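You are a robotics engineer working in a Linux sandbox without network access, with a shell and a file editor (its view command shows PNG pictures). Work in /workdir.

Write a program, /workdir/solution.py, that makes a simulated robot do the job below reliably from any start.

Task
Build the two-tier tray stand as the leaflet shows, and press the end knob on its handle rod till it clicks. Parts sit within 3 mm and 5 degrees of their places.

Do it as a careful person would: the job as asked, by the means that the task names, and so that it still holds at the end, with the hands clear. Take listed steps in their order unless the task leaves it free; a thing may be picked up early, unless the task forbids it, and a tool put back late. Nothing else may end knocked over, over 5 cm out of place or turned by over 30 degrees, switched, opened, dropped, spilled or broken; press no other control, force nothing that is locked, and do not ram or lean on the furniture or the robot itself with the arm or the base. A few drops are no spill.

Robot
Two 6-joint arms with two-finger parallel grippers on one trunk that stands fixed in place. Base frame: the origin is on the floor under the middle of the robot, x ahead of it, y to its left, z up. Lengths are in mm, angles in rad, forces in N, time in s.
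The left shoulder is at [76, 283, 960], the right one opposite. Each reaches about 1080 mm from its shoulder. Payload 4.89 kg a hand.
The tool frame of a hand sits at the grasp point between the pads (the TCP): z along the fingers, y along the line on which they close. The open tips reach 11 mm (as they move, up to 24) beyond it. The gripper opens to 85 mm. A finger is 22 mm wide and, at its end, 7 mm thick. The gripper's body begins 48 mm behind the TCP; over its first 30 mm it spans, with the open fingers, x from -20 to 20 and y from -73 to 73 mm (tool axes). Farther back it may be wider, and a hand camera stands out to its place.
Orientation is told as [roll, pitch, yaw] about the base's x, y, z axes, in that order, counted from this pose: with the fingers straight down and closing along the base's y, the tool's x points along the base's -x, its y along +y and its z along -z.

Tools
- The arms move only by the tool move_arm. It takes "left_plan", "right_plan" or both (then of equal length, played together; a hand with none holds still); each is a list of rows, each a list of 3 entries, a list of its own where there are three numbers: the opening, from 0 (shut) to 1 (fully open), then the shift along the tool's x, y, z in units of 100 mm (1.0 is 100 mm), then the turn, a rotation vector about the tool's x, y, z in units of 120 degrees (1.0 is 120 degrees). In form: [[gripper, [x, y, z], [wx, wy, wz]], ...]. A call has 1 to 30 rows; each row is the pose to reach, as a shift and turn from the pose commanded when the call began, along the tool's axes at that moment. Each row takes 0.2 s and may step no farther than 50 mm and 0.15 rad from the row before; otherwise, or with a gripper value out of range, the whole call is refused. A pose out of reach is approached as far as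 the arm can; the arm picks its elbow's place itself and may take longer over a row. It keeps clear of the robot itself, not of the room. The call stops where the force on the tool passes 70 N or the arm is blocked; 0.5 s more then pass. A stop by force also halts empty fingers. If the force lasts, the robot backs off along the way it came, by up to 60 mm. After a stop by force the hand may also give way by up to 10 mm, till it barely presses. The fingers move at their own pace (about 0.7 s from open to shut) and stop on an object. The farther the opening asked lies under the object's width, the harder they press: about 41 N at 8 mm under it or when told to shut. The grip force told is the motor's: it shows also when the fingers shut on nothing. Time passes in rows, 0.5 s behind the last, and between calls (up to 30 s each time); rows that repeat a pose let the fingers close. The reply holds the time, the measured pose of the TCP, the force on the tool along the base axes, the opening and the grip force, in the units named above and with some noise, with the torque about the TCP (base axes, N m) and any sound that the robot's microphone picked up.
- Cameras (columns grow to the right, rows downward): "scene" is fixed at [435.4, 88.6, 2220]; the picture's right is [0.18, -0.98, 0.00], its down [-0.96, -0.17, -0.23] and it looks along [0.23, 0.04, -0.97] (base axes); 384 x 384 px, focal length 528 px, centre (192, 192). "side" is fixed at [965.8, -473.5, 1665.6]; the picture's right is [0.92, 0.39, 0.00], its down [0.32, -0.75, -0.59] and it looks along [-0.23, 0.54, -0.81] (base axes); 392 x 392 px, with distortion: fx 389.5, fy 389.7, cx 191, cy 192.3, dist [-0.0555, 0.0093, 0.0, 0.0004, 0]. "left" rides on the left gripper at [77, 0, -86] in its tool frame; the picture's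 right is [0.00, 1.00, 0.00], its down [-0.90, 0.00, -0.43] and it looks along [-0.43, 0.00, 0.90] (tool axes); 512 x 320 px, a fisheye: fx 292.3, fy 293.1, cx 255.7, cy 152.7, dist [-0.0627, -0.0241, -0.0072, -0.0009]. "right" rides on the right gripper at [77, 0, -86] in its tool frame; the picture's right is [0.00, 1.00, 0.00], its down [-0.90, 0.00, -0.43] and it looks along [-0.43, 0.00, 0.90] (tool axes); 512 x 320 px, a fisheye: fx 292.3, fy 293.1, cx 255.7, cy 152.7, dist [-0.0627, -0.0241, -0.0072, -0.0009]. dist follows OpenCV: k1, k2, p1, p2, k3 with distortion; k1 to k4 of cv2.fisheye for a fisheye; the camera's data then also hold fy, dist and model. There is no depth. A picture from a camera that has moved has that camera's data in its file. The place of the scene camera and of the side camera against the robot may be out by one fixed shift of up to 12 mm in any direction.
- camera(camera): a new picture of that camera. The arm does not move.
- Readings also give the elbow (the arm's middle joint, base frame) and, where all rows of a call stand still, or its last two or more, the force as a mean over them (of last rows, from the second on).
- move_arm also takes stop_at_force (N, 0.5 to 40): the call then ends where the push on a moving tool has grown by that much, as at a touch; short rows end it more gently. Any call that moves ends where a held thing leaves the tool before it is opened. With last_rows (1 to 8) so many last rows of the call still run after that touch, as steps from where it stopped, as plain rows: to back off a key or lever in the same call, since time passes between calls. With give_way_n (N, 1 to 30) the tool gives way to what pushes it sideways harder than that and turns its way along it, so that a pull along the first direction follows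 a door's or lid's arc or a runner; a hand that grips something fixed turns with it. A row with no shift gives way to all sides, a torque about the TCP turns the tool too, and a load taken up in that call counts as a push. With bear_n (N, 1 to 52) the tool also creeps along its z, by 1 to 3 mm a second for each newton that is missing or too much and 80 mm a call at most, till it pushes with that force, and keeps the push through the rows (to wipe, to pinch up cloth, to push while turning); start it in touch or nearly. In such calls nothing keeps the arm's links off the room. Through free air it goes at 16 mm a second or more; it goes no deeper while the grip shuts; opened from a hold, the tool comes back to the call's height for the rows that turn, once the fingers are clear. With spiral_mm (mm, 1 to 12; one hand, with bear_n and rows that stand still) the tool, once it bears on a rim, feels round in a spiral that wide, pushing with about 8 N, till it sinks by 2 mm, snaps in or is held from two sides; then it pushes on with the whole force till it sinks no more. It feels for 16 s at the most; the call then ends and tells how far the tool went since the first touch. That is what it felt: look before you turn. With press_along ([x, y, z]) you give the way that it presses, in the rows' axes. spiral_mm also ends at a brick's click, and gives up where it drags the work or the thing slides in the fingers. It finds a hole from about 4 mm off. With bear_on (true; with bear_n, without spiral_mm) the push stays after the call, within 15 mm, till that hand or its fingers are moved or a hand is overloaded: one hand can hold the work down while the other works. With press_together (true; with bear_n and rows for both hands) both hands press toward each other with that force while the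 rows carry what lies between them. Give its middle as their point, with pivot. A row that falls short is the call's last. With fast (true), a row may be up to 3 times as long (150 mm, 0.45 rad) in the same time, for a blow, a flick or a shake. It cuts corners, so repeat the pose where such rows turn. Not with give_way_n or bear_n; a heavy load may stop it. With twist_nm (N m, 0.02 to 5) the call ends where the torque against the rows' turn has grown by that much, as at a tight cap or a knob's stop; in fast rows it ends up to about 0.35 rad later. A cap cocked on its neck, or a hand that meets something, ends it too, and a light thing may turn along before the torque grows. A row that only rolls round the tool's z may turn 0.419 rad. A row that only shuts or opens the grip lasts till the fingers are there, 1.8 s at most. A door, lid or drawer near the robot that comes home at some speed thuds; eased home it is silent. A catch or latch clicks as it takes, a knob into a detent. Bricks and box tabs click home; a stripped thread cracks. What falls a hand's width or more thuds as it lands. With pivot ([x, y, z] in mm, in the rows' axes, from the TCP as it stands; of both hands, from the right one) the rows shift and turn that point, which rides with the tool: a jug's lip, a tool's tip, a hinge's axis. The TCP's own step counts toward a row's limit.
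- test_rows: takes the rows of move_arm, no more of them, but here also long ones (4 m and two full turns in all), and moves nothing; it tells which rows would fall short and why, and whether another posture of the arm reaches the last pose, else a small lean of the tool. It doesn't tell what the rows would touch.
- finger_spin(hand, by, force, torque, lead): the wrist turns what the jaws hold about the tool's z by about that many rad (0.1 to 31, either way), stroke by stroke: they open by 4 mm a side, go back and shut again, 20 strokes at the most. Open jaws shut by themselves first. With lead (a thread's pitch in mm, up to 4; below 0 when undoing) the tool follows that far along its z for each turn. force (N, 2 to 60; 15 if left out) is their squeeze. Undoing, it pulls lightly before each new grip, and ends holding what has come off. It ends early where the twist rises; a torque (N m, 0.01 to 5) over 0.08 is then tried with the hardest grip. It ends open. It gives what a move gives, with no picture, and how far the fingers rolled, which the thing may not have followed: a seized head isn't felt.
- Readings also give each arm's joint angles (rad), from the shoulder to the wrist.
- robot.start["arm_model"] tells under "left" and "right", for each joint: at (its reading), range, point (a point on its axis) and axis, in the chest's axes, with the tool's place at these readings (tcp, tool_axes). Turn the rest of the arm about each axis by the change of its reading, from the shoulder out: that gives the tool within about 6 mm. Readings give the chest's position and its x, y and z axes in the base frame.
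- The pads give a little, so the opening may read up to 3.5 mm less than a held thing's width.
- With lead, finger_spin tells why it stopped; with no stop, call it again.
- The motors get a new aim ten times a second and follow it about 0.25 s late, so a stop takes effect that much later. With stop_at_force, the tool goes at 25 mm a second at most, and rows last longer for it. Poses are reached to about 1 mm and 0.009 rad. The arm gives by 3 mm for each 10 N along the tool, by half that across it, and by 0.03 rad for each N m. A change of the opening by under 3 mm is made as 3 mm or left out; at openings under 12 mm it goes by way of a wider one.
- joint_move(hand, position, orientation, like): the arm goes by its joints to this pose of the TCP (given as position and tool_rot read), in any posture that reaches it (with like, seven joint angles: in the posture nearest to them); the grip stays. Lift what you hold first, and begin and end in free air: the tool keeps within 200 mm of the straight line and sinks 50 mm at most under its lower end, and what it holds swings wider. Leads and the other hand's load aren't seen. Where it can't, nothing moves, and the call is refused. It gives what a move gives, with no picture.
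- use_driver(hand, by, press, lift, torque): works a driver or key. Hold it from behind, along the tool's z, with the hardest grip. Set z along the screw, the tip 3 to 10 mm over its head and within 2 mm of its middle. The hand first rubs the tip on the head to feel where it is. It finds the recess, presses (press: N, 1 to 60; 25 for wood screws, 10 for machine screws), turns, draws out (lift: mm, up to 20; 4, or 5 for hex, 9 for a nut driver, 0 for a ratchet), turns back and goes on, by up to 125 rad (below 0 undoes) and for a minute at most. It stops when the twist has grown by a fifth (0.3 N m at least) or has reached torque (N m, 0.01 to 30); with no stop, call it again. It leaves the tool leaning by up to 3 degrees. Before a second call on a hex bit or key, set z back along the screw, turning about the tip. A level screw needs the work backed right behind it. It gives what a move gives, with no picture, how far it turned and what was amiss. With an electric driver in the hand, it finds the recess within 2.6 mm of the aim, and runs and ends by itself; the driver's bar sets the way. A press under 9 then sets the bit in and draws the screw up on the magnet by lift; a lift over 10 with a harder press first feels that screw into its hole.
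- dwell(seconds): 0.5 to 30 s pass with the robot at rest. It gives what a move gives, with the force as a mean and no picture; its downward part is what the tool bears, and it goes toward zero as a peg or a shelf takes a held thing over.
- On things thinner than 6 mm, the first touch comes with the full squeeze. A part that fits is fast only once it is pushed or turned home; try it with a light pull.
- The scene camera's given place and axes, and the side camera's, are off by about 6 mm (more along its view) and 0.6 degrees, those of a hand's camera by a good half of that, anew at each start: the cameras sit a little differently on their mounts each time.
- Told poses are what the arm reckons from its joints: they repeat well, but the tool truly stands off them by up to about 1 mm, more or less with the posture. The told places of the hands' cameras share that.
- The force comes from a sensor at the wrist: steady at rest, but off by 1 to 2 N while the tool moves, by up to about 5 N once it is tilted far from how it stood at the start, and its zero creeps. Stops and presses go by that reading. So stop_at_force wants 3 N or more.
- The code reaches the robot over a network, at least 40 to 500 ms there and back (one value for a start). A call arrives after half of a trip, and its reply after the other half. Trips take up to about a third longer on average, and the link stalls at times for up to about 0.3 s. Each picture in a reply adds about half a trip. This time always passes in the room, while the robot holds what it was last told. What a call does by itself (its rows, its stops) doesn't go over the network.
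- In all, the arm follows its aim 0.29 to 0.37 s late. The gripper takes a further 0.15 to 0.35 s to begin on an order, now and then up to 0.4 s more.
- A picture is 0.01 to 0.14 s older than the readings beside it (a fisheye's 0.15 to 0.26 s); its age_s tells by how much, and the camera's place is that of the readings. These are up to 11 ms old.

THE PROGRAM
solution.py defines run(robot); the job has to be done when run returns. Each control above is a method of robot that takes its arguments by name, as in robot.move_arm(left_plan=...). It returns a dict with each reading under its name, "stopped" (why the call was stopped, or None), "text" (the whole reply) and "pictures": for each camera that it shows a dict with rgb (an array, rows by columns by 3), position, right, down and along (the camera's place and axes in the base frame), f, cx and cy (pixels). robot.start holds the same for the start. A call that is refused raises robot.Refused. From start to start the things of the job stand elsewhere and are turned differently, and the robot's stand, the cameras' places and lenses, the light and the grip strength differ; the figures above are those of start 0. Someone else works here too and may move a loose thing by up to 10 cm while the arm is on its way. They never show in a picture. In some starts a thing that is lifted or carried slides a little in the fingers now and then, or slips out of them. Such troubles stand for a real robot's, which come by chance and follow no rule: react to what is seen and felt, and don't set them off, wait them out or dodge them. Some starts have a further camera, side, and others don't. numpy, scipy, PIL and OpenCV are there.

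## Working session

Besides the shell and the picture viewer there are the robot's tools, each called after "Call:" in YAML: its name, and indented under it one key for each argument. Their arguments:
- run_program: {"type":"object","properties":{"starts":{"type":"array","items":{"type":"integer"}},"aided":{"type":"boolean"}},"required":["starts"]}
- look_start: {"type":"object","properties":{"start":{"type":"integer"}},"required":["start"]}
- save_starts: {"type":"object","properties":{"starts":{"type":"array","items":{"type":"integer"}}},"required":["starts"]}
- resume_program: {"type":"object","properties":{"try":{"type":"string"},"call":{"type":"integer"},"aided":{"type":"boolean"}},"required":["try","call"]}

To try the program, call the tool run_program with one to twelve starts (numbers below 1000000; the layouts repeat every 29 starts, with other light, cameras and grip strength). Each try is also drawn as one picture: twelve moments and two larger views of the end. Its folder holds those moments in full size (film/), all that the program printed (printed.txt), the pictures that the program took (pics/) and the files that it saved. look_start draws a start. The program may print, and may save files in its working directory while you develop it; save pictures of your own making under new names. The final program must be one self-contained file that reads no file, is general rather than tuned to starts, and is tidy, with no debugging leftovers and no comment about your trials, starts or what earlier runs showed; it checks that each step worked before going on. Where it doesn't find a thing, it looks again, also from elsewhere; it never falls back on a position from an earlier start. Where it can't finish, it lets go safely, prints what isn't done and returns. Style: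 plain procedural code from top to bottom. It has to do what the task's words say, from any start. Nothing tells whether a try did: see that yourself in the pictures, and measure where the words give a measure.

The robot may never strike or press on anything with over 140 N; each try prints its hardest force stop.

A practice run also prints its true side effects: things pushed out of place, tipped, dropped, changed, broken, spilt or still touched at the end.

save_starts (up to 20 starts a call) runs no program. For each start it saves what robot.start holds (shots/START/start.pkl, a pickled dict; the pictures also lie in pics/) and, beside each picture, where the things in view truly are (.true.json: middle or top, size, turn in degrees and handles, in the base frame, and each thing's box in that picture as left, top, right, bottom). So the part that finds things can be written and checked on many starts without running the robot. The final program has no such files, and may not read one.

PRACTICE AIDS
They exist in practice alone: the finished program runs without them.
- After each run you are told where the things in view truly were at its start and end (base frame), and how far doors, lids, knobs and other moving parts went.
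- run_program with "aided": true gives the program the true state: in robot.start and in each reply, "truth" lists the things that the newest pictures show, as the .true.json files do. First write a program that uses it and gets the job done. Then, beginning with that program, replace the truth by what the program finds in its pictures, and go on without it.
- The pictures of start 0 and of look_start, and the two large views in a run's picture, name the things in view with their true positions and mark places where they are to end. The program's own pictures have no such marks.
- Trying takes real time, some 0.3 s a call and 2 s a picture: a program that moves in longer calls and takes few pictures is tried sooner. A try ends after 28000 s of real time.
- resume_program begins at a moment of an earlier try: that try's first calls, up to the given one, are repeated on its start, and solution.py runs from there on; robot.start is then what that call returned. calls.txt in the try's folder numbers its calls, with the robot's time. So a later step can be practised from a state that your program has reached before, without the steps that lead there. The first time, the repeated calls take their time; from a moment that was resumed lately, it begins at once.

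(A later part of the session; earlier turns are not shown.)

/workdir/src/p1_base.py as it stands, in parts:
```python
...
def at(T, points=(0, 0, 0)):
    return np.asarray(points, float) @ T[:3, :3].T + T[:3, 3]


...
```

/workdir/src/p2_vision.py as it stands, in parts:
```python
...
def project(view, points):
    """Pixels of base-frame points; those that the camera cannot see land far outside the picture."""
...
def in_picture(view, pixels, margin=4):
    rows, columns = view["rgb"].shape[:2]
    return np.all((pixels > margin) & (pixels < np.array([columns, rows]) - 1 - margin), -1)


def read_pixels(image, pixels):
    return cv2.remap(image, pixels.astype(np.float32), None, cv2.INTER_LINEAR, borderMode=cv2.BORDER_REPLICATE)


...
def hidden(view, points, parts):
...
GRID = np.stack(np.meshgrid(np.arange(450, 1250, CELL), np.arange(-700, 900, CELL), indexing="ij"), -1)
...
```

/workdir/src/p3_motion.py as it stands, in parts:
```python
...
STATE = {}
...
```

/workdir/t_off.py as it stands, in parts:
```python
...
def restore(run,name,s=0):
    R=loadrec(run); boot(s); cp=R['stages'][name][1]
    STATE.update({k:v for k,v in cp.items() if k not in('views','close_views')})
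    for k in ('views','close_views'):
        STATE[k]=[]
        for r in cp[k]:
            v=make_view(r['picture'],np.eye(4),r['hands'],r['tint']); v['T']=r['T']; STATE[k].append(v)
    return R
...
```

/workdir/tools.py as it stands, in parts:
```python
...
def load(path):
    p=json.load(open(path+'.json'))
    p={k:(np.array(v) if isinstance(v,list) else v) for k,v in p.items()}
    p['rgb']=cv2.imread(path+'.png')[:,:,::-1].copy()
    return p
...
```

```bash
cd /workdir && cat src/p5_handling.py src/p7_run.py src/dev.py build.py t_off.py
```

```text
# ---------------------------------------------------------------- picking up, carrying and putting down

def best_grasp(hand, grasps, width, room=None):
    """Out of (cost, tool pose) pairs, the cheapest that the arm reaches and that keeps clear of things."""
    best, least = None, 50.0
    for cost, T in sorted(grasps, key=lambda pair: pair[0]):
        if cost < least and reaches(hand, T, shift(z=100) @ T):
            gap = min(gap_to_stand(hand, shift(z=z) @ T, width) for z in (0, 50, 100, 170))
            if room is not None:
                points = at(T, box_points(hand_boxes(width), 8))
                gap = min(gap, 2 * room_at(room, points[points[:, 2] < STATE["table"] + 40]).min() + 4)
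            cost += max(0, 30 - gap) / 10 + 100 * (gap < 5)
            if cost < least:
                best, least = T, cost
    note("  grasp", hand, least, None if best is None else [at(best), best[:3, 2], best[:3, 0]])  # DBG
    if best is None:
        raise Trouble(f"the {hand} hand cannot get at the part")
    return best


def look_again(part, views):
    """The lying part as the views show it, or None where it is no longer there."""
    again = make_part(part["kind"], part["T"], (3, 3, 0.5 if part["kind"] == "knob" else 2), (0.006, 0.006, 0.02))
    fit([again], views, screens=built_parts())
    note("  again", part["kind"], middle(again), again["score"], again["seen"])  # DBG
    return again if convincing(again) else None


def grip(hand, part, choose, width, thickness):
    """Go to a lying part, keep it in sight on the way, and close the fingers on it."""
    for _ in range(4):
        grasp = choose(part)
        STATE["grip"][hand] = 70
        travel(hand, shift(z=110) @ grasp, STATE["table"] + (290 if len(STATE["built"]) > 1 else 150), rest=1)
        views = [look(hand)]
        seen = look_again(part, views)
        if seen:
            grasp = seen["T"] @ inverse(part["T"]) @ grasp if part["kind"] != "knob" else pose(middle(seen) - middle(part)) @ grasp
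            part = seen
            STATE["grip"][hand] = width
            views.append(look_from(hand, shift(z=45) @ grasp))
            seen = look_again(part, views[1:]) and look_again(part, views)
        if seen:
            grasp = seen["T"] @ inverse(part["T"]) @ grasp if part["kind"] != "knob" else pose(middle(seen) - middle(part)) @ grasp
            break
        note("MOVED?", part["kind"])  # DBG
        move(hand, shift(z=200) @ grasp)
        part = locate(part["kind"], hand, middle(part))
    else:
        raise Trouble(f"the {part['kind']} does not stay where it is seen")
    move(hand, shift(z=30) @ grasp, pace=15)
    if try_move(hand, grasp, pace=5, stop_at_force=8) and np.linalg.norm(at(tool(hand)) - at(grasp)) > 2.5:
        move(hand, shift(z=110) @ grasp)
        raise Trouble(f"the fingers met something on the way to the {part['kind']}")
    set_grip(hand, 0)
    note("gripped", part["kind"], opening(hand), force(hand), at(inverse(grasp) @ tool(hand)))  # DBG
    if not thickness - 4.5 < opening(hand) < thickness + 2:
        set_grip(hand, width)
        move(hand, shift(z=110) @ grasp)
        raise Trouble(f"the fingers did not get the {part['kind']}")
    STATE["held"][hand] = (part["kind"], inverse(tool(hand)) @ seen["T"])


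def locate(kind, hand, near=None):
    """A loose part of this kind: from the last look over the table, else from new ones."""
    if near is not None:
        found = find(kind, [look_down(hand, near, 400, heading(near - shoulder(hand)), 0.25)])
    else:
        found = find(kind, STATE["views"]) if STATE["views"] else []
        found = [p for p in found if all(np.linalg.norm(middle(p) - q) > 30 for q in STATE["emptied"])]
    if not found:
        survey()
        found = find(kind, STATE["views"])
    if not found:
        raise Trouble(f"no {kind} is to be seen")
    return found[0]


def held_part(hand, spread=2.0, twist=0.03):
    kind, in_hand = STATE["held"][hand]
    return make_part(kind, tool(hand) @ in_hand, spread, twist, at(tool(hand)))


def note_hold(hand, part):
    note("  in hand", hand, part["kind"], "change", at(inverse(tool(hand)) @ part["T"], part["pivot"]),  # DBG
         turn_of(inverse(tool(hand)) @ part["T"] @ inverse(STATE["held"][hand][1])), part["score"], part["seen"])  # DBG
    STATE["held"][hand] = (part["kind"], inverse(tool(hand)) @ part["T"])


def check_hold(hand, view):
    """See in a picture how the part lies in the fingers."""
    for spread, twist in ((1.5, 0.02), (5.0, 0.1)):
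        part = held_part(hand, spread, twist)
        fit([part], [view], screens=built_parts())
        if convincing(part):
            return note_hold(hand, part)
    note("  hold unclear", part["score"], part["seen"])  # DBG
    raise Trouble(f"the {part['kind']} is not in the {hand} hand as it should be")


def for_part(hand, T):
    """The tool pose that puts the held part at T."""
    return T @ inverse(STATE["held"][hand][1])


def spun(T, tool_in_part, pointing):
    """The pose T turned about its own z so that the tool that holds it points most nearly a given way."""
    local = at(inverse(pose(axes=T[:3, :3])), pointing)
    return T @ turn(Z * (heading(local) - heading(tool_in_part[:3, 2])))


def room_to_carry(hand, T):
    """How far the hand at T and its load stay from the stand and from what lies on the table."""
    kind, in_hand = STATE["held"][hand]
    load = body(kind, T @ in_hand)
    lowest = min(load[:, 2].min(), at(T, box_points(hand_boxes(opening(hand))))[:, 2].min())
    return min(gap_to_built(load), gap_to_stand(hand, T, opening(hand)), lowest - STATE["table"] - 30)


def carry(hand, target):
    """Take the held part to a pose by the lowest way that is clear: straight across, or round the stand's front."""
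    start, end = STATE["aim"][hand], for_part(hand, target)
    round_the_front = [shift(x=min(0, STATE["stand"][0, 3] - 170 - T[0, 3])) @ T for T in (start, end)]
    for z in start[2, 3] + np.arange(0, 330, 25):
        for via in ([], round_the_front):
            way = [at_height(T, z) for T in (start, *via, end)]
            poses = [S for a, b in zip(way, way[1:]) for S in path(hand, a, b, 30)]
            if all(room_to_carry(hand, S) > 15 and reaches(hand, S) for S in poses):
                if all(room_to_carry(hand, S) > 8 for S in path(hand, way[-1], end, 30)[:-1] if S[2, 3] > z):
                    note("  carry at", z, len(via))  # DBG
                    return move(hand, *way, end, pace=30, rest=1)
    raise Trouble(f"there is no clear way for the {hand} hand")


def let_go(hand, width, back):
    STATE["held"].pop(hand, None)
    set_grip(hand, width)
    clear = STATE["aim"][hand] @ shift(z=-back)
    if try_move(hand, clear, pace=15):
        move(hand, clear, pace=15)


def push(hand, way, distance, pace, limit):
    """Move straight on until the force grows by the limit. Returns how far the tool went."""
    start = at(tool(hand))
    stopped = try_move(hand, pose(distance * way) @ STATE["aim"][hand], pace=pace, stop_at_force=limit)
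    note("  push", hand, distance, "went", at(tool(hand)) - start, force(hand), stopped)  # DBG
    return (at(tool(hand)) - start) @ way


def withdraw(hand):
    """Draw the held part out of the stand the way that it goes in."""
    part = held_part(hand)
    way = part["T"][:3, 2]
    distance = next((d for d in range(0, 340, 10) if gap_to_built(body(part["kind"], pose(d * way) @ part["T"])) > 14), 0)
    if distance:
        push(hand, way, distance, 4, 15)


def measure_held(hand, spots):
    note_hold(hand, measure(watch(OTHER[hand], spots) + [look(hand)], held_part(hand, 1.5, 0.02)))


def line_up(hand, spots, goal):
    """Bring the part in the hand to goal(), judged by pictures of it and the stand together."""
    for _ in range(4):
        measure_held(hand, spots)
        now, target = held_part(hand)["T"], goal()
        note("  line up", at(target) - at(now), turn_of(target @ inverse(now)))  # DBG
        settle(hand, for_part(hand, target), at(target))
        note("  settled", at(target) - at(held_part(hand)["T"]), turn_of(target @ inverse(held_part(hand)["T"])))  # DBG
        if np.linalg.norm(at(target) - at(now)) < 3 and np.linalg.norm(turn_of(target @ inverse(now))) < 0.03:
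            return
    raise Trouble("the part does not line up")


# ---------------------------------------------------------------- the job

STEPS = {"wide": set_wide_tray, "left upright": set_upright, "right upright": set_upright,
         "narrow": set_narrow_tray, "rod": set_rod, "knob": set_knob}


def wake(robot):
    STATE.update(robot=robot, reading=robot.start, table=740.0, tint={}, grip={hand: 85.0 for hand in SIDE},
                 mount={hand: np.eye(4) for hand in SIDE}, stand=None, built={}, held={}, views=[], emptied=[])
    views = {hand: view_of(hand, robot.start["pictures"][hand]) for hand in SIDE}
    STATE["aim"] = {hand: tool(hand) for hand in SIDE}
    STATE["camera"] = {hand: inverse(tool(hand)) @ views[hand]["T"] for hand in SIDE}
    STATE["wall"] = find_wall([views["left"]])
    note("wall", STATE["wall"])  # DBG


def clear_hands():
    """Bring the empty hands away from the work; a part that is still held is drawn out of the stand."""
    for hand in SIDE:
        if hand not in STATE["held"] and not parked(hand):
            let_go(hand, min(85, opening(hand) + 18), 50)
            park(hand)
    for hand in STATE["held"]:
        withdraw(hand)


def recover():
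    clear_hands()
    if not STATE["held"]:
        survey()
        if "wide" not in STATE["built"]:
            STATE["stand"] = None


def run(robot):
    wake(robot)
    failures, shaken = dict.fromkeys(STEPS, 0), False
    while True:
        name = next((name for name in STEPS if name not in STATE["built"]), None)
        if name is None or failures[name] == 3:
            break
        try:
            if shaken:
                recover()
            shaken = False
            STEPS[name](name)
        except (Trouble, robot.Refused) as trouble:
            note("TROUBLE", name, trouble)  # DBG
            stage("trouble")  # DBG
            print(f"{name}: {trouble}")
            failures[name] += 1
            shaken = True
    for hand in SIDE:
        park(hand)
    stage("end")  # DBG


# ================================================================ development only
import pickle, os, copy, traceback, time
np.set_printoptions(suppress=True, precision=3, linewidth=200)
LOG = open("log.txt", "w")
REC = dict(views=[], fits=[], kept={}, stages={})
CALLS = [0]
def _fmt(a):
    if isinstance(a, (float, np.floating)): return "%.2f" % a
    if isinstance(a, np.ndarray): return str(a.round(4 if np.abs(a).max() < 0.1 else 2).tolist())
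    if isinstance(a, (list, tuple)): return "(" + " ".join(map(_fmt, a)) + ")"
    if isinstance(a, dict): return " ".join("%s:%s" % (k, _fmt(v)) for k, v in a.items())
    return str(a)
def note(*a):
    print("%d/f%d" % (CALLS[0], len(REC["fits"]) - 1), *map(_fmt, a), file=LOG, flush=True)
def keep(name, v): REC["kept"][name] = v
def stage(name):
    note("=== stage", name, "t", STATE["reading"].get("time_s"))
    cp = {k: copy.deepcopy(v) for k, v in STATE.items() if k not in ("robot", "reading", "views", "close_views")}
    for k in ("views", "close_views"):
        cp[k] = [dict(REC["views"][v["id"]], T=v["T"]) for v in STATE.get(k, [])]
    REC["stages"].setdefault(name, (CALLS[0], cp))
RESUME = None
_wake = wake
def wake(robot):
    if RESUME is None: return _wake(robot)
    import base64, zlib
    CALLS[0], cp = pickle.loads(zlib.decompress(base64.b64decode(RESUME)))
    STATE.update(cp, robot=robot, reading=robot.start)
    for k in ("views", "close_views"):
        STATE[k] = []
        for r in cp[k]:
            v = make_view(r["picture"], np.eye(4), r["hands"], r["tint"]); v["T"] = r["T"]; v["id"] = len(REC["views"])
            REC["views"].append(r); STATE[k].append(v)
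    if "left_position" not in robot.start: STATE["reading"] = robot.dwell(seconds=0.5)
class _Link:
    def __init__(s, r): s.r = r; s.start = r.start; s.Refused = r.Refused
    def __getattr__(s, n):
        def f(*a, **k):
            CALLS[0] += 1
            out = getattr(s.r, n)(*a, **k)
            extra = [l for l in out.get("text", "").split("\n") if l and not l.startswith(("time_s", "left_", "right_", "chest", "left joints", "right joints", "taken"))]
            if out.get("stopped") or extra: note("  !", n, out.get("stopped"), extra)
            return out
        return f
_view_of, _fit, _run = view_of, fit, run
def view_of(camera, picture):
    v = _view_of(camera, picture); v["id"] = len(REC["views"])
    REC["views"].append(dict(picture=picture, hands=v["hands"], tint=v["tint"], camera=camera, call=CALLS[0], T=v["T"]))
    return v
def fit(parts, views, **o):
    before = copy.deepcopy(parts)
    out = _fit(parts, views, **o)
    REC["fits"].append(dict(before=before, after=copy.deepcopy(parts), views=[(v["id"], v["T"]) for v in views], options=copy.deepcopy(o), built=list(STATE["built"])))
    return out
def run(robot):
    t0 = time.time()
    try: _run(_Link(robot))
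    except Exception:
        note(traceback.format_exc()); print(traceback.format_exc()[-300:])
    finally:
        note("done", STATE["reading"].get("time_s"), "real", time.time() - t0, "cpu", time.process_time())
        pickle.dump(REC, open("rec.pkl", "wb"))
import sys, pickle, glob, base64, zlib
s=''.join(open(f'/workdir/src/{n}.py').read() for n in ('p1_base','p2_vision','p3_motion','p4_world','p5_handling','p6_steps','p7_run'))
if 'final' in sys.argv: s=''.join(l for l in s.splitlines(True) if not l.rstrip().endswith('# DBG'))
else: s+=open('/workdir/src/dev.py').read()
if 'resume' in sys.argv:
    d=glob.glob(f'/workdir/runs/{sys.argv[2]}*')[0]
    cp=pickle.load(open(d+'/rec.pkl','rb'))['stages'][sys.argv[3]]
    s=s.replace('RESUME = None','RESUME = %r'%base64.b64encode(zlib.compress(pickle.dumps(cp))).decode())
    print(d,'call',cp[0])
compile(s,'solution.py','exec')
open('/workdir/solution.py','w').write(s)
exec(open('dbg.py').read())
for n in ('p3_motion','p4_world','p5_handling','p6_steps','p7_run'): exec(open(f'src/{n}.py').read())
def note(*a): pass
def stage(*a): pass
def keep(*a): pass
class _R: pass
def boot(s):
    r=_R(); r.start=pickle.load(open(f'shots/{s}/start.pkl','rb')); wake(r); return r
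def restore(run,name,s=0):
    R=loadrec(run); boot(s); cp=R['stages'][name][1]
    STATE.update({k:v for k,v in cp.items() if k not in('views','close_views')})
    for k in ('views','close_views'):
        STATE[k]=[]
        for r in cp[k]:
            v=make_view(r['picture'],np.eye(4),r['hands'],r['tint']); v['T']=r['T']; STATE[k].append(v)
    return R
def frames(run,idx,cols=2,k=1.5):
    fs=sorted(glob.glob(f'runs/{run}*/film/*'))
    cv2.imwrite('v/a.png',stack([cv2.resize(cv2.imread(fs[i]),None,fx=k,fy=k) for i in idx],cols))
```

```bash
cd /workdir && cat src/p6_steps.py
```

```text
# ---------------------------------------------------------------- step 1: the wide tray

ROD_TOOL = unit((0.56, 0, -0.83))              # the way the left tool points while it pushes the rod


def wall_grasps(tray):
    """Grasps from above on the middle of a long wall, the nearer to the robot the cheaper."""
    grasps = []
    for side in (-1, 1):
        for camera in (-1, 1):
            T = tray["T"] @ tool_pose((side * (TRAY_SIDE[tray["kind"]] - TRAY_WALL / 2), 0, TRAY_HEIGHT - 1), -Z, camera * X)
            grasps.append((at(T, (40, 0, 0))[0] / 100, T))
    return grasps


def choose_site(tray, room, outline):
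    """A free place near the tray where it lies square to the robot and both hands can work, or None if it lies well."""
    sites = [shift(x, y, tray["T"][2, 3]) @ turn(Z * yaw) for x in range(790, 960, 10) for y in range(-30, 240, 10)
             for yaw in (-0.2, -0.1, 0.0, 0.1, 0.2)]
    rod_in_hand = tool_pose((0, SLOT + ROD + 24, HOLE), ROD_TOOL, np.cross(ROD_TOOL, Y))

    def cost(T):
        gap = room_at(room, at(T, outline)).min()
        return (((T[0, 3] - 840) / 50) ** 2 + ((T[1, 3] - 100) / 70) ** 2 + (heading(T[:3, 0]) / 0.1) ** 2
                + (max(0, 30 - gap) / 12) ** 2 + 100 * (gap < 7) + 1000 * (gap_to_wall("left", T @ rod_in_hand) < 22))

    site = min(sites, key=cost)
    note("site", at(site), heading(site[:3, 0]), cost(site), "now", cost(tray["T"]))  # DBG
    return site if cost(site) < cost(tray["T"]) - 1.5 else None


def set_wide_tray(name):
    stage("bearings")  # DBG
    if STATE["stand"] is None:
        get_bearings()
    stage("wide")  # DBG
    tray = make_part("wide", STATE["stand"], 2, 0.01)
    room = room_map(STATE["views"] + STATE["close_views"], [tray])
    keep("room", room)  # DBG
    outline = box_points([((-85, -125, 0), (85, 125, 0)), ((-25, -143, 0), (25, 143, 0))], 10)
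    site = choose_site(tray, room, outline)

    def ends_at(part, grasp):
        return site @ inverse(level(part["T"])) @ grasp

    def choose(part):
        return best_grasp("left", [(c, T) for c, T in wall_grasps(part) if reaches("left", ends_at(part, T))], 32)

    if site is not None:
        grip("left", tray, choose, 32, TRAY_WALL)
        start = STATE["aim"]["left"]
        end = ends_at(held_part("left"), tool("left"))
        end = at_height(tool_pose(at(end), -Z, end[:3, 1] * (1, 1, 0)), start[2, 3])
        gap = min(room_at(room, at(T @ STATE["held"]["left"][1], outline)).min() for T in path("left", start, end, 10))
        lift = shift(z=3 if gap > 6 else 52)
        note("carry wide", gap)  # DBG
        move("left", lift @ start, lift @ end, shift(z=3) @ end, pace=15)
        push("left", -Z, 4, 1.5, 6)
        tray = held_part("left")
        let_go("left", 32, 110)
        tray = look_again(tray, [look_from("left", viewpoint("left", middle(tray), 300, 0.0, 0.4))])
        if not tray:
            raise Trouble("the wide tray is not where it was put")
    STATE["stand"] = level(tray["T"])
    STATE["built"][name] = SEATS[name]


# ---------------------------------------------------------------- step 2: the uprights

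BY_FACES = tool_pose((-8, 0, 120), X - Z, Y)   # the left tool in the frame of the upright that it holds


def edge_grasps(upright):
    """Grasps from above across the upright's body."""
    down = Y * np.sign(-upright["T"][2, 1])
    place = 70 * Z + down * (4.5 - finger_reach(46))
    return [(0, upright["T"] @ tool_pose(place, down, np.cross(down, -Z)))]


def pick_upright():
    park("left")
    upright = locate("upright", "right")
    grip("right", upright, lambda part: best_grasp("right", edge_grasps(part), 60), 60, 46)
    STATE["emptied"].append(middle(held_part("right")))
    in_hand = STATE["held"]["right"][1]
    STATE["held"]["right"] = ("upright", in_hand if in_hand[2, 1] > 0 else in_hand @ turn(Z * np.pi))
    move("right", shift(z=80) @ STATE["aim"]["right"], pace=20)


def hand_over_upright():
    """The right hand holds the upright by its edges; the left takes it by its faces."""
    for beside in (290, 270, 250, 230):
        meeting = shift(760, min(STATE["stand"][1, 3] - beside, -150), STATE["table"] + 75) @ turn(-X * np.pi / 4)
        if reaches("left", shift(y=-20) @ meeting @ BY_FACES):
            break
    move("right", for_part("right", meeting), pace=30, rest=1)
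    check_hold("right", look("right"))
    move("right", for_part("right", meeting), pace=20)
    STATE["grip"]["left"] = 40
    ready = held_part("right")["T"] @ BY_FACES @ shift(z=-55)
    check_hold("right", look_from("left", at_height(ready @ shift(z=-90), STATE["table"] + 300), ready @ shift(z=-90), ready))
    upright = held_part("right")
    move("left", upright["T"] @ BY_FACES @ shift(z=-45), upright["T"] @ BY_FACES, pace=12)
    set_grip("left", 0)
    note("handover", opening("left"), force("left"), force("right"))  # DBG
    if not 5.5 < opening("left") < 12:
        raise Trouble("the left hand did not get the upright")
    STATE["held"]["left"] = ("upright", inverse(tool("left")) @ upright["T"])
    let_go("right", 66, 60)
    move("right", shift(-40, -80, 100) @ STATE["aim"]["right"])


def set_upright(name):
    stage("fetch " + name)  # DBG
    if not STATE["held"]:
        pick_upright()
    if "left" not in STATE["held"]:
        hand_over_upright()
    stage("insert " + name)  # DBG
    over = shift(z=FOOT + 9)
    ready = for_part("left", shift(z=25) @ over @ seat(name))
    move("left", shift(z=30) @ STATE["aim"]["left"], shift(x=-40) @ ready, ready, for_part("left", shift(z=6) @ over @ seat(name)), pace=30, rest=1)
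    spots = [(at(SEATS[name], 56 * Z), 260, 1.3, 1.0)]
    for _ in range(5):
        line_up("left", spots, lambda: over @ seat(name))
        depth = push("left", -Z, 17, 1.5, 5) - 9
        if depth > 5:
            depth += push("left", -Z, FOOT + 1.5 - depth, 2.5, 10)
        if depth > FOOT - 1.5:
            break
        move("left", shift(z=max(depth, 0) + 9) @ STATE["aim"]["left"], pace=5)
    else:
        raise Trouble("the upright does not go into its slot")
    let_go("left", 40, 70)
    check_seat(name, watch("right", spots) + [look("left")])


# ---------------------------------------------------------------- step 3: the narrow tray

def tongues():
    """A frame midway between the uprights' upper ends."""
    left, right = (at(placed(side + " upright"), TOP * Z) for side in SIDE)
    along = unit((left - right) * (1, 1, 0))
    return pose((left + right) / 2, np.column_stack([np.cross(along, Z), along, Z]))


def pick_narrow_tray():
    def nearer_wall(part, grasp):
        return part["T"] if at(inverse(part["T"]) @ grasp)[0] < 0 else part["T"] @ turn(Z * np.pi)

    def choose(part):
        over = shift(z=30) @ tongues()
        return best_grasp("left", [(c, T) for c, T in wall_grasps(part) if reaches("left", over @ inverse(nearer_wall(part, T)) @ T)], 32)

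    park("left")
    grip("left", locate("narrow", "left"), choose, 32, TRAY_WALL)
    STATE["held"]["left"] = ("narrow", inverse(tool("left")) @ nearer_wall(held_part("left"), tool("left")))


def set_narrow_tray(name):
    stage("fetch narrow")  # DBG
    park("right")
    if not STATE["held"]:
        pick_narrow_tray()
    high = for_part("left", shift(z=30) @ tongues())
    move("left", at_height(STATE["aim"]["left"], high[2, 3]), high, pace=25, rest=1)
    stage("insert narrow")  # DBG
    check_hold("left", look("left"))
    move("left", for_part("left", shift(z=14) @ tongues()), pace=10)
    spots = [((0, -100, 215), 250, 1.0, 1.35), ((0, 70, 205), 310, 0.35, 1.5)]
    travel_down = TOP - SHOULDER
    for _ in range(5):
        line_up("left", spots, lambda: shift(z=8) @ tongues())
        depth = push("left", -Z, 16, 1.2, 4) - 8
        if depth > 5:
            depth += push("left", -Z, travel_down + 1.5 - depth, 4, 8)
        if depth > travel_down - 2:
            break
        move("left", shift(z=max(depth, 0) + 8) @ STATE["aim"]["left"], pace=5)
    else:
        raise Trouble("the narrow tray does not go over the uprights")
    let_go("left", 32, 130)
    check_seat(name, watch("right", [((0, 0, 130), 330, 0.5, 1.15)]) + [look("left")])


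# ---------------------------------------------------------------- step 4: the rod

def hole(side):
    return at(placed(side + " upright"), HOLE * Z)


def rod_line():
    """A frame on the line through both holes: its origin on the left upright's outer face, z to the left."""
    along = unit(hole("left") - hole("right"))
    return pose(hole("left") + 5 * along) @ swing(Z, along)


def head_grasps(rod):
    """Grasps across the rod's head, from above or leaning to a side."""
    grasps = []
    for lean in (0.0, -0.25, 0.25, -0.5, 0.5):
        for camera in (1, -1):
            T = tool_pose((-13, 0, SHAFT + 14.5), X, -camera * Y)
            grasp = spun(rod["T"], T, -Z) @ turn(Z * lean) @ T
            if reaches("left", *(spun(rod_line() @ shift(z=z), T, ROD_TOOL) @ T for z in (0, -SHAFT))):
                grasps.append((abs(lean) + (camera < 0), grasp))
    return grasps


def rod_goal(beyond):
    """The held rod on the line through the holes, its tip so far beyond the left upright's outer face."""
    return spun(rod_line() @ shift(z=-beyond), inverse(STATE["held"]["left"][1]), ROD_TOOL)


def rod_depth():
    """How far the held rod's tip is beyond the left upright's outer face."""
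    return -at(inverse(rod_line()) @ held_part("left")["T"])[2]


def hole_spots(side):
    return [((0, SLOT * SIDE[side] + 25, 206), 230, 0.2 * SIDE[side], tilt) for tilt in (1.3, 0.55)]


def thread(side):
    """Bring the rod's tip through the hole of the upright on this side."""
    face = 0.0 if side == "left" else 2 * SLOT
    for _ in range(4):
        line_up("left", hole_spots(side), lambda: rod_goal(face - 7))
        way = -rod_line()[:3, 2]
        went = push("left", way, 21, 2, 4)
        measure_held("left", hole_spots(side))
        note("threaded", side, rod_depth() - face, at(inverse(placed(side + " upright")) @ held_part("left")["T"]))  # DBG
        if rod_depth() - face > 7.5:
            return
        move("left", pose(-went * way) @ STATE["aim"]["left"], pace=4)
    raise Trouble(f"the rod does not go into the {side} upright's hole")


def set_rod(name):
    stage("fetch rod")  # DBG
    park("right")
    if not STATE["held"]:
        park("left")
        grip("left", locate("rod", "left"), lambda part: best_grasp("left", head_grasps(part), 42), 42, 26)
        move("left", shift(z=40) @ STATE["aim"]["left"], pace=15)
    carry("left", rod_goal(-22))
    stage("insert rod")  # DBG
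    thread("left")
    watch("right", hole_spots("right")[:1])
    push("left", -held_part("left")["T"][:3, 2], 2 * SLOT - 10 - rod_depth(), 5, 6)
    stage("second hole")  # DBG
    thread("right")
    push("left", -rod_line()[:3, 2], SHAFT - rod_depth(), 1.5, 5)
    let_go("left", 44, 70)
    check_seat(name, watch("right", [((0, -SLOT + 30, 190), 240, 0.3, 1.0)]) + [look("left")])


# ---------------------------------------------------------------- step 5: the knob

KNOB_TOOL = unit((0.35, 0, -0.94))             # the side from which the right tool holds the knob


def knob_grasps(knob):
    """Grasps across the knob that leave its bore free and keep the fingers off the table."""
    grasps = []
    for slant in (0.68, 0.5, 0.9, 1.2, np.pi / 2):
        pointing = np.array([np.sin(slant), 0, -np.cos(slant)])
        tip = np.array([10 * np.sin(slant), 0, 3 + 11 * np.sin(slant)])
        T = tool_pose(tip - finger_reach(26) * pointing, pointing, -Y)
        for angle in np.arange(24) * np.pi / 12:
            grasp = knob["T"] @ turn(Z * angle) @ T
            if grasp[2, 2] < -0.55 and at(grasp, box_points(hand_boxes(26)))[:, 2].min() > STATE["table"] + 1:
                awkward = 0.2 * abs(wrap(heading(grasp[:3, 0]) - np.pi / 2)) + 3 * max(0, -grasp[0, 2])
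                grasps.append((2 * abs(slant - 0.68) + awkward, grasp))
    return grasps


def rod_tip():
    """A frame at the rod's tip, z pointing on to the right."""
    return placed("rod") @ turn(X * np.pi)


def knob_goal(gap):
    return spun(rod_tip() @ shift(z=gap), inverse(STATE["held"]["right"][1]), KNOB_TOOL)


def pick_knob():
    def choose(part):
        above = look_down("right", middle(part), 380, heading(middle(part) - shoulder("right")), 0.15)
        return best_grasp("right", knob_grasps(part), 42, room_map(STATE["views"] + [above], [part]))

    for hand in SIDE:
        park(hand)
    grip("right", locate("knob", "right"), choose, 42, 26)
    move("right", shift(z=48) @ STATE["aim"]["right"], pace=15)


def back_rod():
    """Put the left hand's shut fingers behind the rod's head."""
    fingers = tool_pose((-11, 0, ROD + 11), X, -Y)
    T = spun(placed("rod"), fingers, ROD_TOOL) @ fingers
    STATE["grip"]["left"] = 0
    away = STATE["aim"]["left"] @ shift(z=-60)
    move("left", away, T @ shift(40, 0, -110), T @ shift(x=25))
    move("left", T, pace=6, rest=1)


def press_knob():
    """Slip the knob over the rod's tip and press the hands together. Returns whether it clicked."""
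    way = -rod_tip()[:3, 2]
    unloaded = force("right")
    push("right", way, at(inverse(rod_tip()) @ held_part("right")["T"])[2] + 8, 3, 8)
    move("right", STATE["aim"]["right"], rest=2)
    note("knob on", force("right") - unloaded, at(inverse(rod_tip()) @ held_part("right")["T"]))  # DBG
    if (unloaded - force("right")) @ way > 6:
        return False
    start = dict(STATE["aim"])
    for step in range(1, 16):
        play({"right": [pose((2 + 1.2 * step) * way) @ start["right"]] * 3, "left": [pose(-1.2 * step * way) @ start["left"]] * 3})
        note("press", step, at(inverse(rod_tip()) @ held_part("right")["T"]), force("right") - unloaded, force("left"), at(tool("left")))  # DBG
        clicked = any(sound in STATE["reading"]["text"] for sound in ("snap", "click"))
        if clicked or (unloaded - force("right")) @ way > 26:
            break
    eased = pose((at(tool("right")) - at(start["right"])) @ way * way) @ start["right"]
    play({"right": [eased] * 3, "left": [start["left"]] * 3})
    note("unloaded", force("right") - unloaded, force("left"), at(inverse(rod_tip()) @ held_part("right")["T"]))  # DBG
    return clicked


def set_knob(name):
    stage("fetch knob")  # DBG
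    if not STATE["held"]:
        pick_knob()
    carry("right", knob_goal(40))
    stage("press knob")  # DBG
    target = (0, -SLOT - 35, 206)
    move("right", for_part("right", knob_goal(24)), pace=10, rest=1)
    line_up("right", [(target, 220, -0.6, 1.35), (target, 220, -0.6, 0.75)], lambda: knob_goal(24))
    back_rod()
    stage("backed")  # DBG
    clicked = press_knob()
    note("clicked", clicked)  # DBG
    move("left", STATE["aim"]["left"] @ shift(x=20), STATE["aim"]["left"] @ shift(20, 0, -70), pace=15)
    if not clicked:
        raise Trouble("the knob did not click")
    let_go("right", 44, 60)
    check_seat(name, watch("right", [((0, -SLOT - 10, 190), 230, 0.4, 1.1)]))
```

```bash
cd /workdir && cat dbg.py && ls runs | tail -30 && ls shots | head -40 && ls runs/012_start18* && cat runs/012_start18*/printed.txt | head -40
```

```text
import pickle, json, time, sys, glob
from tools import stack, load
exec(open('src/p1_base.py').read()+open('src/p2_vision.py').read())
np.set_printoptions(suppress=True,precision=3,linewidth=160)
def overlay(view, parts, k=2, crop=None):
    im=cv2.resize(view['rgb'][:,:,::-1].astype(np.uint8),None,fx=k,fy=k,interpolation=cv2.INTER_CUBIC)
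    for e in match_edges(view,parts,1.5):
        for p,n,o,s,t in zip(e['pixels'],e['normal'],e['offset'],e['strength'],e['trust']):
            c=(0,160,0) if abs(o)<0.5 and s>0.3 else (255,120,0) if abs(o)<1.1 and s>0.3 else (0,0,255) if s>0.3 else (255,0,255)
            q=np.round(((p+0.5)*k-0.5)*16).astype(int)
            cv2.circle(im,tuple(q),16 if t>0.1 else 6,c,-1,shift=4)
    return im
def loadrec(run):
    global REC
    REC=pickle.load(open(glob.glob(f'runs/{run}*/rec.pkl')[0],'rb')); return REC
def getview(i,T=None):
    r=REC['views'][i]; v=make_view(r['picture'],np.eye(4),r['hands'],r['tint']); v['T']=r['T'] if T is None else T; return v
def getfit(k):
    f=REC['fits'][k]
    if f.get('built'): MODELS['stand']=stand_model(f['built'])
    return [dict(p) for p in f['before']],[dict(p) for p in f['after']],[getview(i,T) for i,T in f['views']],f['options']
def showfits(ks,name='v/a.png',cols=2,scale=0.75):
    ims=[]
    for k in ks:
        b,a,vs,o=getfit(k)
        for v in vs:
            w=dict(v); sc=o.get('screens',[])
            tight=[dict(p,guess=p['T'],sigma=np.r_[[1e-3]*3,[1e-6]*3]) for p in a]
            w['T']=v['T']@refine(tight,[v],slack=(1e-3,1e-6),mount_slack=(0.7,0.003),screens=sc)
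            im=overlay(w,a); cv2.putText(im,f'f{k}',(5,25),0,0.8,(0,0,255),2); ims.append(im)
    cv2.imwrite(name,cv2.resize(stack(ims,cols),None,fx=scale,fy=scale,interpolation=cv2.INTER_AREA))
def corrected(v,parts,screens=()):
    w=dict(v); tight=[dict(p,guess=p['T'],sigma=np.r_[[1e-3]*3,[1e-6]*3]) for p in parts]
    w['T']=v['T']@refine(tight,[v],slack=(1e-3,1e-6),mount_slack=(0.7,0.003),screens=screens); return w
def crop(v,parts,c,half=32,k=6):
    im=cv2.resize(v['rgb'][:,:,::-1].astype(np.uint8),None,fx=k,fy=k,interpolation=cv2.INTER_CUBIC)
    ov=overlay(v,parts,k)
    p=project(v,c); x,y=np.clip((p*k).astype(int),0,None); h=half*k
    f=lambda a: cv2.copyMakeBorder(a,h,h,h,h,cv2.BORDER_CONSTANT)[y:y+2*h,x:x+2*h]
    return [f(im),f(ov)]
003_start0
004_start0
005_start0
006_start0
006_start10
006_start4
007_start0
008_start0
009_start0
010_start0
011_start1
011_start2
011_start3
011_start4
011_start5
011_start6
012_start1
012_start11
012_start12
012_start13
012_start14
012_start15
012_start16
012_start17
012_start18
012_start7
012_start8
012_start9
0
1
10
11
12
13
14
15
16
17
18
19
2
20
21
22
23
24
25
26
27
28
3
4
5
6
7
8
9
calls.txt
film
film.png
log.txt
pics
printed.txt
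rec.pkl
solution.py
left upright: the parts are not where they should be
left upright: the parts are not where they should be
left upright: the parts are not where they should be
```

View /workdir/start0/pics/000_side.png

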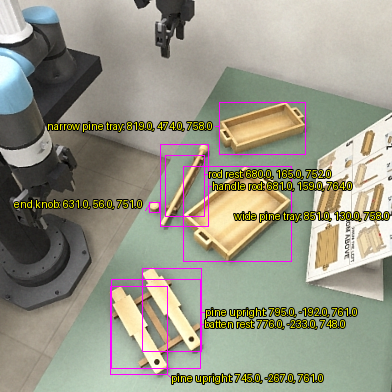

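```bash
cd /workdir && for d in runs/012_start{7,8,9,11,13,14,15,16,17}; do echo $d; sed -n '/stage press knob/,/stage backed/p' $d/log.txt | grep -E "in hand|line up|stage" | cut -c1-150; done; grep -h "=== stage" runs/012_start13/log.txt
```

```text
runs/012_start7
262/f98 === stage press knob t 476.00
268/f100   in hand right knob change [-0.08, 0.84, -0.33] [0.0053, 0.0099, 0.0058] 0.80 75.91
268/f100   line up [0.44, 1.99, 0.16] [0.0086, -0.001, 0.0057]
271/f100 === stage backed t 491.80
runs/012_start8
245/f90 === stage press knob t 448.10
251/f92   in hand right knob change [-0.56, 0.15, -2.34] [0.0011, -0.0106, 0.0012] 0.78 72.89
251/f92   line up [0.73, 2.98, -1.75] [-0.015, -0.0023, 0.0003]
257/f94   in hand right knob change [0.01, 0.25, -0.38] [0.0015, -0.003, 0.0016] 0.81 70.53
257/f94   line up [0.61, 0.03, -0.3] [-0.0013, -0.0065, 0.0026]
261/f94 === stage backed t 471.20
runs/012_start9
272/f91 === stage press knob t 463.30
278/f93   in hand right knob change [-0.97, 1.3, 0.99] [-0.001, 0.0046, 0.0018] 0.72 82.44
278/f93   line up [-1.39, 0.01, -0.48] [0.0015, 0.0005, -0.0006]
285/f93 === stage backed t 483.80
runs/012_start11
264/f96 === stage press knob t 471.90
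270/f98   in hand right knob change [-0.72, -0.18, 0.7] [-0.0004, 0.0048, -0.0006] 0.78 77.94
270/f98   line up [-1.2, 0.72, -0.86] [-0.0009, 0.0021, 0.0028]
275/f98 === stage backed t 489.10
runs/012_start13
236/f87 === stage press knob t 413.70
242/f89   in hand right knob change [0.83, 0.05, 1.28] [0.0028, 0.0005, 0.0023] 0.81 78.45
242/f89   line up [-0.08, 1.04, 0.92] [-0.0004, -0.0039, 0.0059]
245/f89 === stage backed t 428.30
runs/012_start14
267/f97 === stage press knob t 458.60
273/f99   in hand right knob change [-0.14, 1.55, 0.51] [0.0085, 0.0102, 0.01] 0.77 77.92
273/f99   line up [0.79, 1.04, -0.47] [-0.0012, -0.0111, 0.0142]
277/f99 === stage backed t 475.10
runs/012_start15
278/f92 === stage press knob t 507.70
284/f94   in hand right knob change [-0.96, -0.29, 0.24] [0.0054, 0.0101, 0.004] 0.82 77.25
284/f94   line up [0.36, 0.03, -0.2] [0.0043, -0.0116, 0.0064]
288/f94 === stage backed t 525.10
runs/012_start16
231/f85 === stage press knob t 494.80
237/f87   in hand right knob change [-0.65, -0.17, 0.71] [0.0085, 0.0108, 0.0066] 0.87 80.01
237/f87   line up [-0.73, 1.07, 0.65] [0.0042, -0.0126, 0.0112]
241/f87 === stage backed t 514.20
runs/012_start17
225/f84 === stage press knob t 440.60
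231/f86   in hand right knob change [-0.86, 0.16, 0.07] [0.0028, 0.008, 0.0027] 0.80 77.02
231/f86   line up [1.5, 0.47, 0.54] [0.0028, -0.0109, 0.0079]
238/f86 === stage backed t 462.40
0/f-1 === stage bearings t 0.00
33/f15 === stage wide t 62.70
48/f19 === stage fetch left upright t 89.80
70/f28 === stage insert left upright t 128.70
89/f34 === stage fetch right upright t 153.70
111/f43 === stage insert right upright t 195.00
128/f49 === stage fetch narrow t 215.30
139/f54 === stage insert narrow t 247.40
165/f61 === stage fetch rod t 285.70
178/f68 === stage insert rod t 318.50
200/f74 === stage second hole t 351.70
219/f80 === stage fetch knob t 373.10
236/f87 === stage press knob t 413.70
245/f89 === stage backed t 428.30
263/f91 === stage end t 461.10
```

```bash
cd /workdir && grep -n -B6 -A3 "TROUBLE" runs/012_start1/log.txt | head -40 | cut -c1-200; grep -B4 -A1 "TROUBLE" runs/012_start11/log.txt | cut -c1-200; sed -n '/stage insert left/,/TROUBLE/p' runs/012_start18/log.txt | cut -c1-200; cat shots/0/pics/000_scene.true.json | head -c 1200
```

```text
171-244/f89 === stage press knob t 423.40
172-250/f90   measured [838.96, 18.49, 738.98] -0.09 ((0.89 1015.83) (0.84 76.12))
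173-250/f91     parts wide:(0.97 190 [-0.0063, -0.0061, 0.0034]) left upright:(0.00 0 [0.0, -0.0, -0.0]) right upright:(0.81 265 [-0.07, 0.35, -0.0]) narrow:(0.91 551 [-0.22, 0.51, 0.11]) rod:(0.90 29
174-250/f91   in hand right knob change [0.04, -0.61, 0.28] [0.0039, 0.0041, 0.002] 0.83 77.55
175-250/f91   line up [-0.58, 0.65, -1.64] [0.0017, -0.0046, 0.0059]
176-253/f91   ! move_arm stopped in row 2 (right hand): the held thing left the tool; the commanded pose is now the measured one (stopped in row 2 (right hand): the held thing left the tool; the comma
177:253/f91 TROUBLE knob the part slipped out of the right hand
178-253/f91 === stage trouble t 434.50
179-276/f91 === stage fetch knob t 470.40
180-276/f92   candidate knob [668.87, -159.64, 751.15] 0.59 0.31 79.00
181-276/f93   candidate knob [1148.95, -359.47, 751.06] 0.59 0.60 30.79
182-276/f94   candidate knob [834.7, -269.96, 750.98] 0.58 0.26 85.67
183-276/f95   candidate knob [856.14, -402.05, 750.9] 0.54 0.21 79.57
184-278/f95   grasp right 50.00 None
185:278/f95 TROUBLE knob the right hand cannot get at the part
186-278/f95 === stage trouble t 476.40
187-296/f95 === stage fetch knob t 501.80
188-296/f96   candidate knob [669.14, -160.42, 751.15] 0.59 0.36 78.49
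189-296/f97   candidate knob [844.01, -268.42, 751.03] 0.59 0.30 79.83
190-296/f98   candidate knob [1149.47, -359.0, 751.07] 0.58 0.60 30.55
191-296/f99   candidate knob [857.22, -401.41, 750.88] 0.55 0.24 79.57
192-298/f99   grasp right 50.00 None
193:298/f99 TROUBLE knob the right hand cannot get at the part
194-298/f99 === stage trouble t 508.00
195-299/f99 === stage end t 511.90
196-299/f99 done 511.90 real 482.86 cpu 55.99
136/f55   again narrow [862.73, 407.5, 755.23] 0.97 230.12
136/f56   again narrow [862.71, 407.3, 755.32] 0.98 548.87
140/f56 gripped narrow 8.80 [0.8, 0.6, 0.2] [0.08, -0.71, -0.18]
141/f56   ! move_arm stopped in row 6 (left hand): the held thing left the tool; the commanded pose is now the measured one (stopped in row 6 (left hand): the held thing left the tool; the commanded p
141/f56 TROUBLE narrow the part slipped out of the left hand
141/f56 === stage trouble t 252.20
71/f27 === stage insert left upright t 131.30
72/f27   ! move_arm None (heard: thud, thud)
75/f28   measured [830.94, 87.98, 738.87] 0.53 ((0.13 398.84) (0.27 239.12))
75/f29   measured [819.65, 86.46, 738.82] 2.98 ((0.19 352.01) (0.38 199.79))
75/f29 TROUBLE left upright the parts are not where they should be
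79/f29 === stage insert left upright t 147.90
83/f30   measured [831.81, 91.92, 738.69] -0.22 ((0.19 381.18) (0.30 239.14))
83/f31   measured [818.9, 84.33, 739.2] 2.70 ((0.18 350.60) (0.41 219.74))
83/f31 TROUBLE left upright the parts are not where they should be
87/f31 === stage insert left upright t 163.70
91/f32   measured [830.15, 91.81, 739.44] 0.28 ((0.18 382.45) (0.31 242.47))
91/f33   measured [816.53, 93.02, 739.43] 0.08 ((0.18 353.39) (0.34 198.87))
91/f33 TROUBLE left upright the parts are not where they should be
{"time_s": 0.0, "things": [{"name": "wide pine tray", "centre": [851.0, 130.0, 758.0], "size": [287.0, 170.0, 36.0], "yaw": 66.0, "tilt": 0, "foot_top_z": [740.0, 776.0], "box": [152, 120, 258, 216]}, {"name": "narrow pine tray", "centre": [819.0, 474.0, 758.0], "size": [287.0, 120.0, 36.0], "yaw": 46.0, "tilt": 0, "foot_top_z": [740.0, 776.0], "box": [44, 112, 128, 203]}, {"name": "pine upright", "centre": [795.0, -192.0, 761.0], "size": [10.0, 46.0, 221.0], "yaw": 146.0, "tilt": 90, "foot_top_z": [756.0, 766.0], "box": [284, 175, 342, 237]}, {"name": "pine upright", "centre": [745.0, -267.0, 761.0], "size": [10.0, 46.0, 221.0], "yaw": 146.0, "tilt": 90, "foot_top_z": [756.0, 766.0], "box": [308, 196, 367, 259]}, {"name": "handle rod", "centre": [681.0, 159.0, 764.0], "size": [26.0, 26.0, 309.0], "yaw": -180.0, "tilt": 90, "foot_top_z": [750.0, 778.0], "box": [130, 209, 239, 234]}, {"name": "end knob", "centre": [631.0, 56.0, 751.0], "size": [26.0, 26.0, 23.0], "yaw": 78.0, "tilt": 0, "foot_top_z": [740.0, 763.0], "box": [213, 242, 222, 252]}, {"name": "batten rest", "centre": [776.0, -233.0, 748.0], "size": [160.0, 142.0, 16.0], "yaw": -124.0, "tilt": 0, "foot_top_z": [740.0, 756
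```

```bash
cd /workdir && python3 - <<'E'
import json
for s in range(29):
    t=json.load(open(f'shots/{s}/pics/000_scene.true.json'))['things']
    d={}
    for a in t: d.setdefault(a['name'],[]).append(a)
    if s==0: print([(k,v[0]['size']) for k,v in d.items()])
    f=lambda n: ' '.join('(%4d,%4d,%4d)'%(a['centre'][0],a['centre'][1],a['yaw']) for k in d if n in k for a in d[k])
    print(s,'W',f('wide'),'N',f('narrow'),'U',f('batten'),'R',f('handle'),'K',f('knob'),'L',f('leaflet'))
E
```

```text
[('wide pine tray', [287.0, 170.0, 36.0]), ('narrow pine tray', [287.0, 120.0, 36.0]), ('pine upright', [10.0, 46.0, 221.0]), ('handle rod', [26.0, 26.0, 309.0]), ('end knob', [26.0, 26.0, 23.0]), ('batten rest', [160.0, 142.0, 16.0]), ('rod rest', [220.0, 30.0, 24.0])]
0 W ( 851, 130,  66) N ( 819, 474,  46) U ( 776,-233,-124) R ( 681, 159,-180) K ( 631,  56,  78) L 
1 W ( 831,  17, -78) N ( 802, 345,  48) U ( 786,-345, -81) R ( 675, -61, 176) K ( 798,-180, -80) L 
2 W ( 852,  57, -89) N ( 908, 395,   1) U ( 815,-281, -96) R ( 684,  75,-169) K ( 775,-138, -28) L 
3 W ( 818,  78, -92) N ( 853, 515,  45) U ( 791,-220,-106) R ( 673, 191,-171) K ( 832,-369, -97) L 
4 W ( 895, 229,-101) N ( 789, 570,-113) U ( 705,-114, -86) R ( 652, 203,-171) K ( 723, 217, -19) L 
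5 W ( 880, 144, -90) N ( 887, 438, -25) U ( 759,-177, -61) R ( 666, 180,-180) K ( 912, -49, 131) L 
6 W ( 842,  31,  97) N ( 829, 396,-108) U ( 778,-263,-108) R ( 678,  86, 177) K ( 635,-131,  10) L 
7 W ( 836, 162, -90) N ( 792, 554,  18) U ( 784,-230, -94) R ( 683,  94,-179) K ( 825,-109,   7) L 
8 W ( 884, 109, -96) N ( 834, 501, 135) U ( 771,-158, -82) R ( 707, 126, 176) K ( 757,-284, 132) L 
9 W ( 929, 128,-103) N ( 916, 505, 144) U ( 933,-220, -93) R ( 736, 158, 179) K ( 917, -79, 163) L 
10 W ( 905, 148,-180) N ( 897, 466, -37) U  R ( 705, 152, 173) K ( 932, -29, 133) L 
11 W ( 851,  21, -72) N ( 862, 407,  94) U ( 718,-277,-102) R ( 677, 112, 178) K ( 853,-469, -26) L 
12 W ( 882,  52, -85) N ( 903, 377, -34) U ( 860,-247, -79) R ( 732,  29, 178) K ( 849,-391,  26) L 
13 W ( 877, 158,  93) N ( 782, 484,-104) U ( 713,-171, -85) R ( 687, 117, 167) K ( 767,-313, -12) L 
14 W ( 848,  80, -84) N ( 912, 452,  99) U  R ( 673,  48, 166) K ( 797,-135,  -8) L 
15 W ( 881, 205,-103) N ( 766, 507,-174) U ( 743,-133, -83) R ( 701, 147, 176) K ( 779,   9, -29) L 
16 W ( 860, 137, -87) N ( 760, 431,  -5) U ( 871,-157,-119) R ( 668,  91,-174) K ( 699,-210, -56) L 
17 W ( 874, 120, -95) N ( 910, 454, 166) U  R ( 711, 272,-174) K ( 672,  37,  88) L 
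18 W ( 877,  30,-100) N ( 824, 421, 124) U ( 867,-343,-115) R ( 692,  -5, 180) K ( 945,-167, 162) L 
19 W ( 825, 166,  79) N ( 793, 500, 163) U ( 849,-147, -89) R ( 660, 171,-174) K ( 667, -34,  24) L 
20 W ( 886,  25,-113) N ( 847, 364, 157) U ( 773,-279,-117) R ( 641,  72,-175) K ( 635,-137, 102) L 
21 W ( 879,  32, 180) N ( 826, 426,-170) U ( 826,-212, -61) R ( 692, 146,-175) K ( 755, 294, -91) L 
22 W ( 850, 148,  95) N ( 794, 420,   6) U ( 840,-230, -73) R ( 692, 164, 175) K ( 803, -60,-172) L 
23 W ( 918,  77, -88) N ( 897, 416, 149) U  R ( 691, 150,-178) K ( 931,-392,-116) L 
24 W ( 824,  83, -95) N ( 841, 452,  83) U ( 862,-253, -85) R ( 668, 101,-173) K ( 951,-106, 125) L 
25 W ( 854,  79,  64) N ( 816, 455,   8) U  R ( 644, 204, 174) K ( 670, -33,-106) L 
26 W ( 876,  87, 101) N ( 839, 461, -19) U ( 806,-252,-106) R ( 731, 109,-180) K ( 683,  84,  42) L 
27 W ( 897,  70, -89) N ( 889, 429, -80) U ( 819,-213, -93) R ( 772, 201,-179) K ( 725, -41,  75) L 
28 W ( 817,  19, -94) N ( 943, 334,  91) U ( 710,-271, -94) R ( 672, 149,-172) K ( 681,-109, 134) L 
```

```bash
cd /workdir && rm -f v/a.png && cat > t1.py <<'E'
exec(open('t_off.py').read())
ims=[]
for run in ('012_start12','012_start9','012_start18'):
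    restore(run,'wide')
    tot=0;cnt=0
    for v in STATE['views']:
        pts=np.dstack([GRID,np.full(GRID.shape[:2],STATE['table'])]); px=project(v,pts); k=in_picture(v,px,1); k[k]=~hidden(v,pts[k],())
        w=k/np.linalg.norm(GRID-at(v['T'])[:2],axis=-1).clip(100)**6
        tot=tot+read_pixels(v['rgb'],px)*w[...,None]; cnt=cnt+w
    im=(tot/(cnt[...,None]+1e-30)).astype(np.uint8)[::-1,::-1,::-1]
    ims.append(cv2.resize(im,None,fx=1.4,fy=1.4))
    sc=cv2.imread(glob.glob(f'shots/{run.split("start")[1]}/pics/000_scene.png')[0])
    ims.append(cv2.resize(sc,(ims[-1].shape[0],)*2))
cv2.imwrite('v/a.png',np.vstack([np.hstack(ims[i:i+2]) for i in (0,2,4)]))
E
python3 t1.py
```

```text
(no output)
```

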